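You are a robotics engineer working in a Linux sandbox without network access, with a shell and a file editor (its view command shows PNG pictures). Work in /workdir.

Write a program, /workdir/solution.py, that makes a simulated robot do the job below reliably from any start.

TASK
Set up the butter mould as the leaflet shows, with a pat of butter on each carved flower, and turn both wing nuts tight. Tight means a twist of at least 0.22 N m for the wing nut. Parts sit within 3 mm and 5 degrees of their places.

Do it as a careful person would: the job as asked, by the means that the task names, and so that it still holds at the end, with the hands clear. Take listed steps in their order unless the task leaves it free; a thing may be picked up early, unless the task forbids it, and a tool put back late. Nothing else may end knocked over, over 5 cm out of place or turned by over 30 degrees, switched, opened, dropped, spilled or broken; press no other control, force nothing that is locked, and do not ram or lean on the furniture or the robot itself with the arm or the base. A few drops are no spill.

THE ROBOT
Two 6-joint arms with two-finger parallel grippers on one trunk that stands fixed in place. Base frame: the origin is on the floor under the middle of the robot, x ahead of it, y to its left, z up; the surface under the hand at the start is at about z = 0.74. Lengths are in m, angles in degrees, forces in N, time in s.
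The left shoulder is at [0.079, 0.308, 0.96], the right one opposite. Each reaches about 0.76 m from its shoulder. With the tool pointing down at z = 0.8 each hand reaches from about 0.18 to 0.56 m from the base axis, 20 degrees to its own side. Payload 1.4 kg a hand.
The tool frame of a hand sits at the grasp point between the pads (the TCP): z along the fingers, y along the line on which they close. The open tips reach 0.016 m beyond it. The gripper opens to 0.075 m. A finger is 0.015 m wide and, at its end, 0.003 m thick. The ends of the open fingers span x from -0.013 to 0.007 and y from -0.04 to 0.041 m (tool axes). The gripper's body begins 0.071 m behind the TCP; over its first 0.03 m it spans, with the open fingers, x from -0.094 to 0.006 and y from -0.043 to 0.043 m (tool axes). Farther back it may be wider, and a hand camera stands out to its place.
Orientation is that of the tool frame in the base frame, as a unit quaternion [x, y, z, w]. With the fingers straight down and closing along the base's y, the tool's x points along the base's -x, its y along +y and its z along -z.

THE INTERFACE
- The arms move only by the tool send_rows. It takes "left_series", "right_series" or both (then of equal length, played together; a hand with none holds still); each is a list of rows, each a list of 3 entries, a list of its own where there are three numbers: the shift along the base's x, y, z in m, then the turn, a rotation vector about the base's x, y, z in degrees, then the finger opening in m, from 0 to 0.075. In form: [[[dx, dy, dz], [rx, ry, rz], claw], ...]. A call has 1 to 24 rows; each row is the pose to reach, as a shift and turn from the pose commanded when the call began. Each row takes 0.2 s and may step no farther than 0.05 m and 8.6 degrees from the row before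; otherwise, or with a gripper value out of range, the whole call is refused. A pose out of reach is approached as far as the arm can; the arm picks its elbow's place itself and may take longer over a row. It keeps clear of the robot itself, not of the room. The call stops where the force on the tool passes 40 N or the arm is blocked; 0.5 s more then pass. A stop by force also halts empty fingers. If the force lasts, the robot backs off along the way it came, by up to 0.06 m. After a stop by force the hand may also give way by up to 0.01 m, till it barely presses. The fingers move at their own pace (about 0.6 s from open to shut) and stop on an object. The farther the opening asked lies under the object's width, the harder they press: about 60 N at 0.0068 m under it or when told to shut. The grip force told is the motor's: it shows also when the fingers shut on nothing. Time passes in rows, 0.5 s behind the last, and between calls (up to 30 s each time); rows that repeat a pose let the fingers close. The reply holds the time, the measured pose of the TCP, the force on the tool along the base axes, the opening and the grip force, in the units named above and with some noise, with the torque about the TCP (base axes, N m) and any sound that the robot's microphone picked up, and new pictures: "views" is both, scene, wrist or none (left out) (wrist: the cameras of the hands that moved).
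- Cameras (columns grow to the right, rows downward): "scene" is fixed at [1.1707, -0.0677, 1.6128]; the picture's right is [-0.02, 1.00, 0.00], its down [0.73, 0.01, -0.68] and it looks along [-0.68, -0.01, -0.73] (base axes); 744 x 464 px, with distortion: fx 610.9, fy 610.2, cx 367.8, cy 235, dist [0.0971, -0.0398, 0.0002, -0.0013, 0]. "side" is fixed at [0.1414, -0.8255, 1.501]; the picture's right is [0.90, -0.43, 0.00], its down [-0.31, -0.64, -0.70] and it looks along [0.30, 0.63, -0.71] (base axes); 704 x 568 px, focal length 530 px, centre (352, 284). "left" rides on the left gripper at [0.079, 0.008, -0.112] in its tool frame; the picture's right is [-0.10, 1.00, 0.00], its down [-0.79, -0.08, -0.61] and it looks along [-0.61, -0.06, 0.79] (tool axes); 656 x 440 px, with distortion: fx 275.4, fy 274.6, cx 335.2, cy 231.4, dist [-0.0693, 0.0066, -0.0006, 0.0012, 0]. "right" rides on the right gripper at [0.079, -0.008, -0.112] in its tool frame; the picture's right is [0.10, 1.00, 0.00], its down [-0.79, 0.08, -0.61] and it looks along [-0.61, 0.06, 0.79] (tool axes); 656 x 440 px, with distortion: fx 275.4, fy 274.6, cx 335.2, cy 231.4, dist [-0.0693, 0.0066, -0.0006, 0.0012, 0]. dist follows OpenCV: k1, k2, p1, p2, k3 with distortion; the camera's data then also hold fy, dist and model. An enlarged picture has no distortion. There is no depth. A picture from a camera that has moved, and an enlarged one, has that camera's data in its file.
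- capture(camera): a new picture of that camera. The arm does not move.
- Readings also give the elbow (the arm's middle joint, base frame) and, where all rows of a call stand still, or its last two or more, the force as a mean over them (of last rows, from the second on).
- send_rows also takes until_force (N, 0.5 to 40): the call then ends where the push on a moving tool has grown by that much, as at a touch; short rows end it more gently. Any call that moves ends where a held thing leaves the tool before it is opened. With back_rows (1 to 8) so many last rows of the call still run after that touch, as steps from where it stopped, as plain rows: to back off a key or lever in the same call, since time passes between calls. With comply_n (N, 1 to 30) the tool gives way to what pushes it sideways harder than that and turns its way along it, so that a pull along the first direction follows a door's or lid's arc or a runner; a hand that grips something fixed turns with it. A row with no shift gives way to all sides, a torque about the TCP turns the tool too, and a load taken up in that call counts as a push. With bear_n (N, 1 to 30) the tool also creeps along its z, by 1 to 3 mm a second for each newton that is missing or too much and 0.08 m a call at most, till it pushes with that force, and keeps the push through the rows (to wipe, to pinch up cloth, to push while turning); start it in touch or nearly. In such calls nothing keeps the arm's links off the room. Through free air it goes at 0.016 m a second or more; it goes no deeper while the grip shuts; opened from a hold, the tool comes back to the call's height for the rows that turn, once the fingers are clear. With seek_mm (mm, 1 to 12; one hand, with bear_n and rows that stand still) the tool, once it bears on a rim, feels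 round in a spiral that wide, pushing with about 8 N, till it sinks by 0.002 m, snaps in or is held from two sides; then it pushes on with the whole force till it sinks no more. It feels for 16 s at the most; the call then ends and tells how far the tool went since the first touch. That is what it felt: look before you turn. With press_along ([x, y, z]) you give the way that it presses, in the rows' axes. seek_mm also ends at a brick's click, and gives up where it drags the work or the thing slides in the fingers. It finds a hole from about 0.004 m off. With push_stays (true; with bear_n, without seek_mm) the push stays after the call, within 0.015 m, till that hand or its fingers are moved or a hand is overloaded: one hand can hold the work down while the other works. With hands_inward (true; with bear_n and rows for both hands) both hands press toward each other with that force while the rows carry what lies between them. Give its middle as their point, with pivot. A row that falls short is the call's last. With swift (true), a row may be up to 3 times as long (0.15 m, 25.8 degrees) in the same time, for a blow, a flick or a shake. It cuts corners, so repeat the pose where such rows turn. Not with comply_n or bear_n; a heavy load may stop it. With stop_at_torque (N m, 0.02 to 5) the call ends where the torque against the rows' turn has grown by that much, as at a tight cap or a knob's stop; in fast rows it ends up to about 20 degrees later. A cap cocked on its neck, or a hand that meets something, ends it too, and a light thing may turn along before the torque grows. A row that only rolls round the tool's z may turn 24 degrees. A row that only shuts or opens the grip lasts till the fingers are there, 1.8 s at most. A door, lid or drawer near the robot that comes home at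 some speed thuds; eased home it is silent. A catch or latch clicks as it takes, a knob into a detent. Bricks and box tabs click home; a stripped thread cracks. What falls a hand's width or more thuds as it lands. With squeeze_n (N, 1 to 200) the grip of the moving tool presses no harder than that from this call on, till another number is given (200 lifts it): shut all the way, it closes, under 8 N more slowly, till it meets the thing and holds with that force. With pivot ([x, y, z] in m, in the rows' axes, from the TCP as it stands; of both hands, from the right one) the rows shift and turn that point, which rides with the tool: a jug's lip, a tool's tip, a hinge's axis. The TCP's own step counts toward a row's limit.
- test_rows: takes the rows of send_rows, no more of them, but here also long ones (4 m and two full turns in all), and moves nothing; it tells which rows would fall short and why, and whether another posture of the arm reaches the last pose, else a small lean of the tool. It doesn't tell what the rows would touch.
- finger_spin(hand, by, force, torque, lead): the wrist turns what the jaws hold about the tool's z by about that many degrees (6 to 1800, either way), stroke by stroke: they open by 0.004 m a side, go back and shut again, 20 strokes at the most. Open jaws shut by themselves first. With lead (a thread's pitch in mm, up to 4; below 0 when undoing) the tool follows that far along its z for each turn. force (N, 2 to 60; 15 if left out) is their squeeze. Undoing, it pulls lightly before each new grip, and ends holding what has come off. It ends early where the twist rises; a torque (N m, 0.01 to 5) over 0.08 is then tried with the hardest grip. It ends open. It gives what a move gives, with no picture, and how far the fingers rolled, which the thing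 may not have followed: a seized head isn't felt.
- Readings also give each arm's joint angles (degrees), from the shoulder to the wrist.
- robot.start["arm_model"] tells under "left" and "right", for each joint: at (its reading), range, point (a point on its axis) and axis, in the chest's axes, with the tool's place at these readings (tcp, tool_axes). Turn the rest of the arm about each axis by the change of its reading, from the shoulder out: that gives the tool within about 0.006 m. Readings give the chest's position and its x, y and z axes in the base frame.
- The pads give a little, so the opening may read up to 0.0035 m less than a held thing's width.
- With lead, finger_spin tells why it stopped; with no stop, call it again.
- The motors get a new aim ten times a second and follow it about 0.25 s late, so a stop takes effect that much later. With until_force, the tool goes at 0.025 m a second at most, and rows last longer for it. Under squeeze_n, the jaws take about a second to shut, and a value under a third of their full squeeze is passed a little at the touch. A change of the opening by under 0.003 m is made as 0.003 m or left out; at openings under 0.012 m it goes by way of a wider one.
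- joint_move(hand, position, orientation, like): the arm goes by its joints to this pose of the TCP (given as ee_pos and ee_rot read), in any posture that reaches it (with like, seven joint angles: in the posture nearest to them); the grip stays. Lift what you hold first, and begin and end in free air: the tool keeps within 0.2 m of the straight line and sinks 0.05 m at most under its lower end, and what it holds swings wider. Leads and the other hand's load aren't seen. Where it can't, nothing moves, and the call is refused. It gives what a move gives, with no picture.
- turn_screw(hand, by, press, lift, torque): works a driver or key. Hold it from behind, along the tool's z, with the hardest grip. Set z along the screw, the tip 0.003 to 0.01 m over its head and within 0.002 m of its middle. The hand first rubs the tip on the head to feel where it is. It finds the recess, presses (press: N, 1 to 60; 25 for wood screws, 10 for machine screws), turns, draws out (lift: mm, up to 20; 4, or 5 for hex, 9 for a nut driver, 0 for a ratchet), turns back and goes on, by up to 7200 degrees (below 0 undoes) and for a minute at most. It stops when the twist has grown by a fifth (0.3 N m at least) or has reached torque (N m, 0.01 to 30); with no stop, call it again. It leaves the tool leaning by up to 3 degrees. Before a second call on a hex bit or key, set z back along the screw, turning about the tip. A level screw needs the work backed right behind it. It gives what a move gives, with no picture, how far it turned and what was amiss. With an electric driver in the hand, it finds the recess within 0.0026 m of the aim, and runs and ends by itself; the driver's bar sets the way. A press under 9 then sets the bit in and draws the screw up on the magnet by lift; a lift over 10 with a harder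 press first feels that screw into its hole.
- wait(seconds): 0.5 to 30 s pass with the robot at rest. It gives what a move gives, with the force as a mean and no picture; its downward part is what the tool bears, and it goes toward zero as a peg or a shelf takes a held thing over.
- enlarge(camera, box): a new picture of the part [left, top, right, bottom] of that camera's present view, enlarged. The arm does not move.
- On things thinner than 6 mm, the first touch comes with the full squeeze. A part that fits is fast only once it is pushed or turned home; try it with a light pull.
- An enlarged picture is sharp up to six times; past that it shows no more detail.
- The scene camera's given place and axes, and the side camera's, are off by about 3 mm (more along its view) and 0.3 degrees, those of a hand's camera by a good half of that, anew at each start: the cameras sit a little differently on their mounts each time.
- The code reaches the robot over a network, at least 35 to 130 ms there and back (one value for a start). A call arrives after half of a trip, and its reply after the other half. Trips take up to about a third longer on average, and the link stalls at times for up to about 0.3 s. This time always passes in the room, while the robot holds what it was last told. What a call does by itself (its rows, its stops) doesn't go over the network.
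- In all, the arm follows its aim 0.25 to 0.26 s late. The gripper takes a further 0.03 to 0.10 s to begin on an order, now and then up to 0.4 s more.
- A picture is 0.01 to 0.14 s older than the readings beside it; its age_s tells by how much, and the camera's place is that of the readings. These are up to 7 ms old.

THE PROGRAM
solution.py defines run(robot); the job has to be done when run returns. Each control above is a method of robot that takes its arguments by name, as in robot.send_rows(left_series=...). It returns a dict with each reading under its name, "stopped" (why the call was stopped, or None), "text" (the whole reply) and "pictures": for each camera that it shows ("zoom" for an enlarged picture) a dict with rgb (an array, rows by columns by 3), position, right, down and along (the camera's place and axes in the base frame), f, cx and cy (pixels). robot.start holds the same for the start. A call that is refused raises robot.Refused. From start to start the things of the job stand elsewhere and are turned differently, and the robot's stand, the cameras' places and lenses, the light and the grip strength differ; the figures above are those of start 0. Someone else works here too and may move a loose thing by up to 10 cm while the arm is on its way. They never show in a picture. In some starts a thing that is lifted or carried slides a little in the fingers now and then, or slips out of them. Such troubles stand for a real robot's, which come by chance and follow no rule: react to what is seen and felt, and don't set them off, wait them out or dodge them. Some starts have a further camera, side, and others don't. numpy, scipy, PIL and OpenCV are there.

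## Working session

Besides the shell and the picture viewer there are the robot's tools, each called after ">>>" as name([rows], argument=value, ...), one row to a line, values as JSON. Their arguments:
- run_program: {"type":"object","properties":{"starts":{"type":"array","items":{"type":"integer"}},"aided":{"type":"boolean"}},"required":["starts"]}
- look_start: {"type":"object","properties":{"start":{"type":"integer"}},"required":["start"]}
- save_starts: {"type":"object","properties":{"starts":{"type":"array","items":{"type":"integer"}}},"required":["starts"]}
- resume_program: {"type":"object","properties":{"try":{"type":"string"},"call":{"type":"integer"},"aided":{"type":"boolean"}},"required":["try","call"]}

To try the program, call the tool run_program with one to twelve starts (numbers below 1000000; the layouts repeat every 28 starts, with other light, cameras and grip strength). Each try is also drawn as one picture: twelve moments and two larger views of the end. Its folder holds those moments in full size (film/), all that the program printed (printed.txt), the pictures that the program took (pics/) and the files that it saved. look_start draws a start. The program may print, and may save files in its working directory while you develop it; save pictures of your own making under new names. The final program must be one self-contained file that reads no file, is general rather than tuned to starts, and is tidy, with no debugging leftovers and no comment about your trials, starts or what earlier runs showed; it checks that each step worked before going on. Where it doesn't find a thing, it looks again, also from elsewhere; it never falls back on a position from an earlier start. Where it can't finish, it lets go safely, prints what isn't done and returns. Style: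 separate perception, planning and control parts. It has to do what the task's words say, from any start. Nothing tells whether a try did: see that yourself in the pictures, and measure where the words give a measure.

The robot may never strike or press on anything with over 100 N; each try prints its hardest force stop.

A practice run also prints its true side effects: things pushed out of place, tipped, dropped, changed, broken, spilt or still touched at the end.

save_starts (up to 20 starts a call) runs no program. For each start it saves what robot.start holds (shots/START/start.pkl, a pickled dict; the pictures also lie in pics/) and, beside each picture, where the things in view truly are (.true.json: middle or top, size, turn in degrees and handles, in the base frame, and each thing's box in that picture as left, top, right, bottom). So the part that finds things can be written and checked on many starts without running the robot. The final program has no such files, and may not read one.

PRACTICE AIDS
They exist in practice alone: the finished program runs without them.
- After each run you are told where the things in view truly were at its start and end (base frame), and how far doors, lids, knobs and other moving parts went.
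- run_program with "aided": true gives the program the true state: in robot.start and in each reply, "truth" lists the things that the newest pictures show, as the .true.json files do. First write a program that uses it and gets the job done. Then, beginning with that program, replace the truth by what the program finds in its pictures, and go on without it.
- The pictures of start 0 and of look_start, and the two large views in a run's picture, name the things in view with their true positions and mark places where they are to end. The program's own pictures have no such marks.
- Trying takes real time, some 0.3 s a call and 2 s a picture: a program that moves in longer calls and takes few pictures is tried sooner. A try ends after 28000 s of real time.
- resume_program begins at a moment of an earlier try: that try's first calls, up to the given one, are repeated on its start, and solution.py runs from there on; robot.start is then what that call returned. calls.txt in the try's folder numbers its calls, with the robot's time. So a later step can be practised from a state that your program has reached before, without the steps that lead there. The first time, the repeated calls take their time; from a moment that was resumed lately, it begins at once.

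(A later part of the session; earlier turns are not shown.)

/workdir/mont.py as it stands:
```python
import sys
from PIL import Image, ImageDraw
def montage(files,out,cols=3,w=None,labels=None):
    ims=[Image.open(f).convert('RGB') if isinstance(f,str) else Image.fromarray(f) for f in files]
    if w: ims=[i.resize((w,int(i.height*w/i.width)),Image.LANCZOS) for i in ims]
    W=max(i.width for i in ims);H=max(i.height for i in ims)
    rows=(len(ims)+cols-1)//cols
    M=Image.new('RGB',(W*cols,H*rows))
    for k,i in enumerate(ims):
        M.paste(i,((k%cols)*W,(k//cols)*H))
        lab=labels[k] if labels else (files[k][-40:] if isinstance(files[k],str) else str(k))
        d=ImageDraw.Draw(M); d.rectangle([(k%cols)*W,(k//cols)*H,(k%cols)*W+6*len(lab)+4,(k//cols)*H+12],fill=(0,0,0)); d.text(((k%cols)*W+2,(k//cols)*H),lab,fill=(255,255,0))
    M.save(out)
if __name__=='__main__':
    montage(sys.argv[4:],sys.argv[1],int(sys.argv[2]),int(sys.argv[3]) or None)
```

View /workdir/runs/089_start84/film.png

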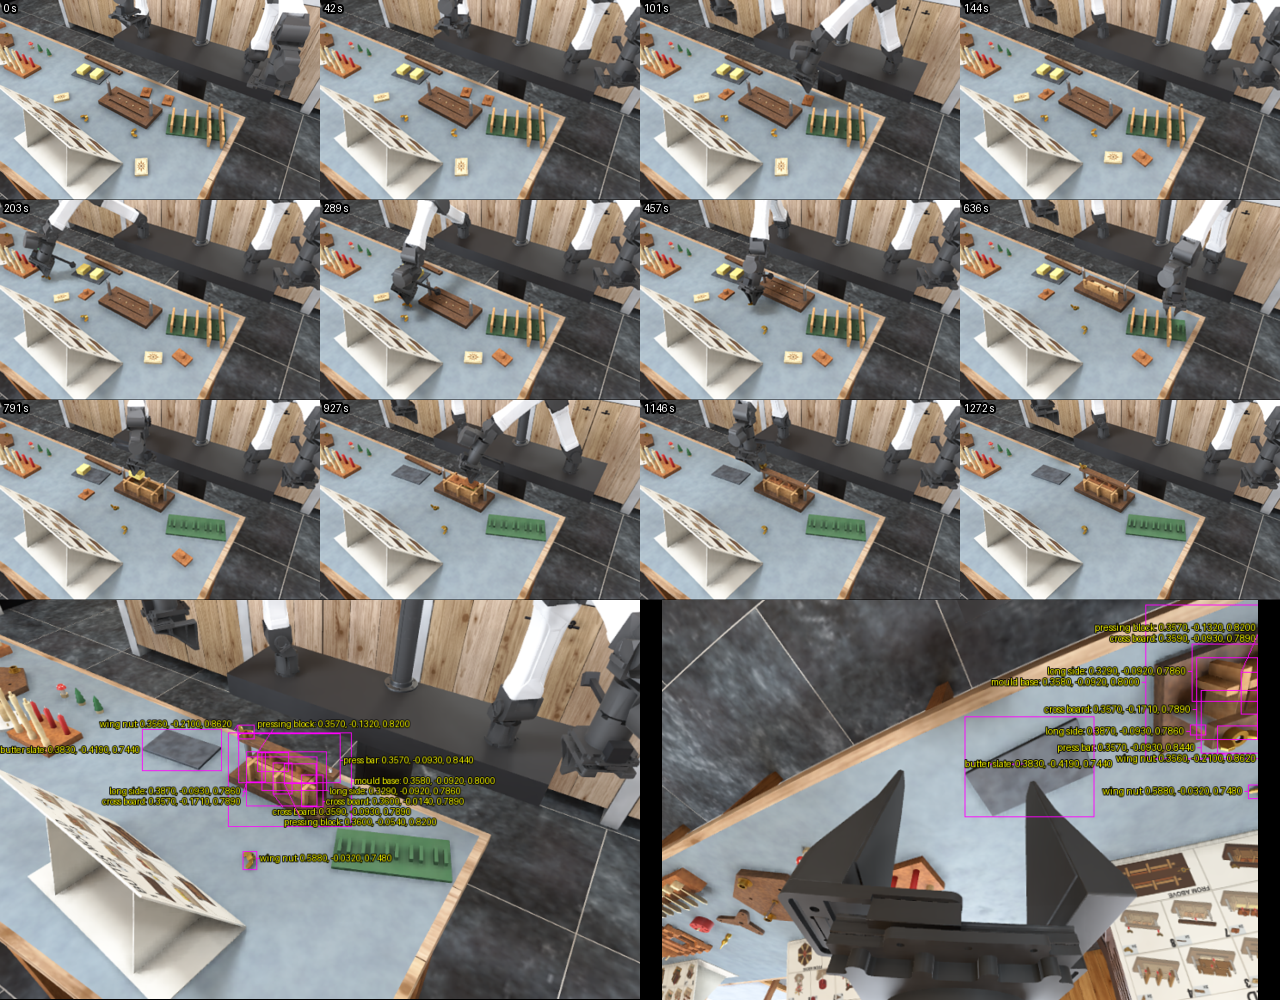

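```bash
cd /workdir; d=runs/089_start84; awk '$2>195 && $2<460' $d/calls.txt | awk '{printf "%s:%s:%s ", $1,$2,substr($4,1,1)}' | cut -c1-900; echo; f=$(ls $d/pics | grep -E "png$" | awk -F_ '$1>=85 && $1<=215' | awk 'NR%5==1' | head -12 | sed "s|^|$d/pics/|"); python mont.py v/m.png 4 450 $f; cmp solution.py v/built_088.py && echo unchanged; grep -n -E "open\(|pickle|import " solution.py; grep -n "#" solution.py | cut -c1-150 | head -30
```

```text
57:196.3:s 58:198.3:s 59:200.6:s 60:202.5:s 61:204.5:s 62:207.2:s 63:209.1:s 64:211.1:s 65:215.5:s 66:217.5:s 67:219.5:s 68:221.8:s 69:223.8:s 70:225.8:s 71:231.3:s 72:232.3:s 73:234.3:s 74:236.3:s 75:241.9:s 76:243.1:s 77:245.4:s 78:247.4:s 79:251.1:s 80:253.3:s 81:255.3:s 82:257.2:s 83:259.2:s 84:261.2:s 85:265.2:s 86:267.7:s 87:269.8:s 88:271.7:s 89:273.8:s 90:275.8:s 91:279.9:s 92:282.1:s 93:284.1:s 94:286.8:s 95:289.1:s 96:291.1:s 97:294.8:s 98:296.8:s 99:298.8:s 100:303.2:s 101:307.8:s 102:312.4:s 103:317.3:s 104:320.9:s 105:325.5:s 106:325.6:e 107:337.1:s 108:341.5:s 109:346.1:s 110:347.4:s 111:351.6:s 112:355.2:s 113:358.8:s 114:362.6:s 115:368.2:s 116:372.4:s 117:376.1:s 118:378.1:s 119:379.2:s 120:381.0:s 121:384.4:s 122:386.1:s 123:388.0:s 124:389.2:s 125:390.2:s 126:391.2:s 127:392.6:s 128:395.4:s 129:397.0:s 130:400.8:s 131:402.9:s 132:404.1:s 133:405.9:s 134:411.5:s 135:415

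unchanged
7:import contextlib
8:import functools
9:import itertools
10:import math
12:import cv2
13:import numpy as np
14:from scipy.linalg import block_diag
15:from scipy.optimize import linprog
16:from scipy.spatial import ConvexHull
17:from scipy.spatial.transform import Rotation
19:# ---------------------------------------------------------------- geometry
1117:# A wing nut rests standing, lying on its boss, or nodding on the boss's rim and the tops of its wings.
1150:# Ranges of warmth, hue and brightness, all as logarithms and relative to the mat.
1504:# ---------------------------------------------------------------- planning
1509:STRAIN = 42 * MM  # Nearer than this to full stretch, the hand is far from where it is read.
2029:# ---------------------------------------------------------------- control
2032:CREEPS_BELOW = 36 * DEG  # With a straighter elbow the hand takes seconds to get to where it is read.
2113:            if "left the tool" in stop and self.gentle and self.hand.squeeze > 1.5 and alarms < 4:  # It still holds.
2898:# ---------------------------------------------------------------- the job
```

View /workdir/v/m.png

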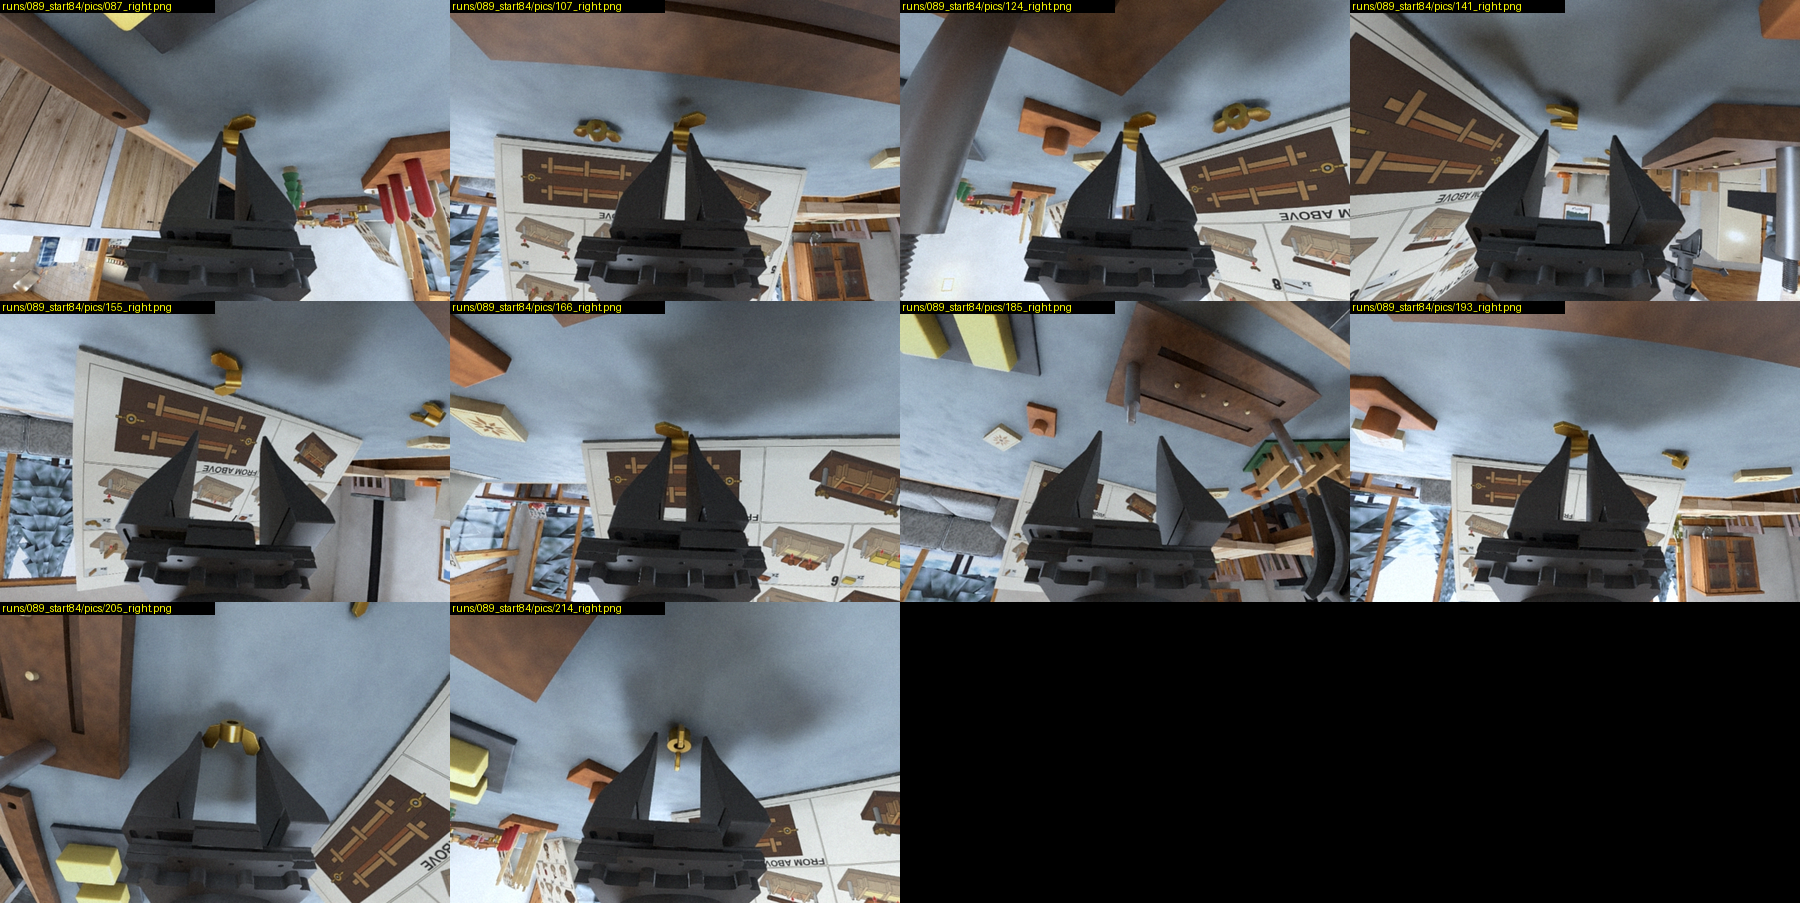

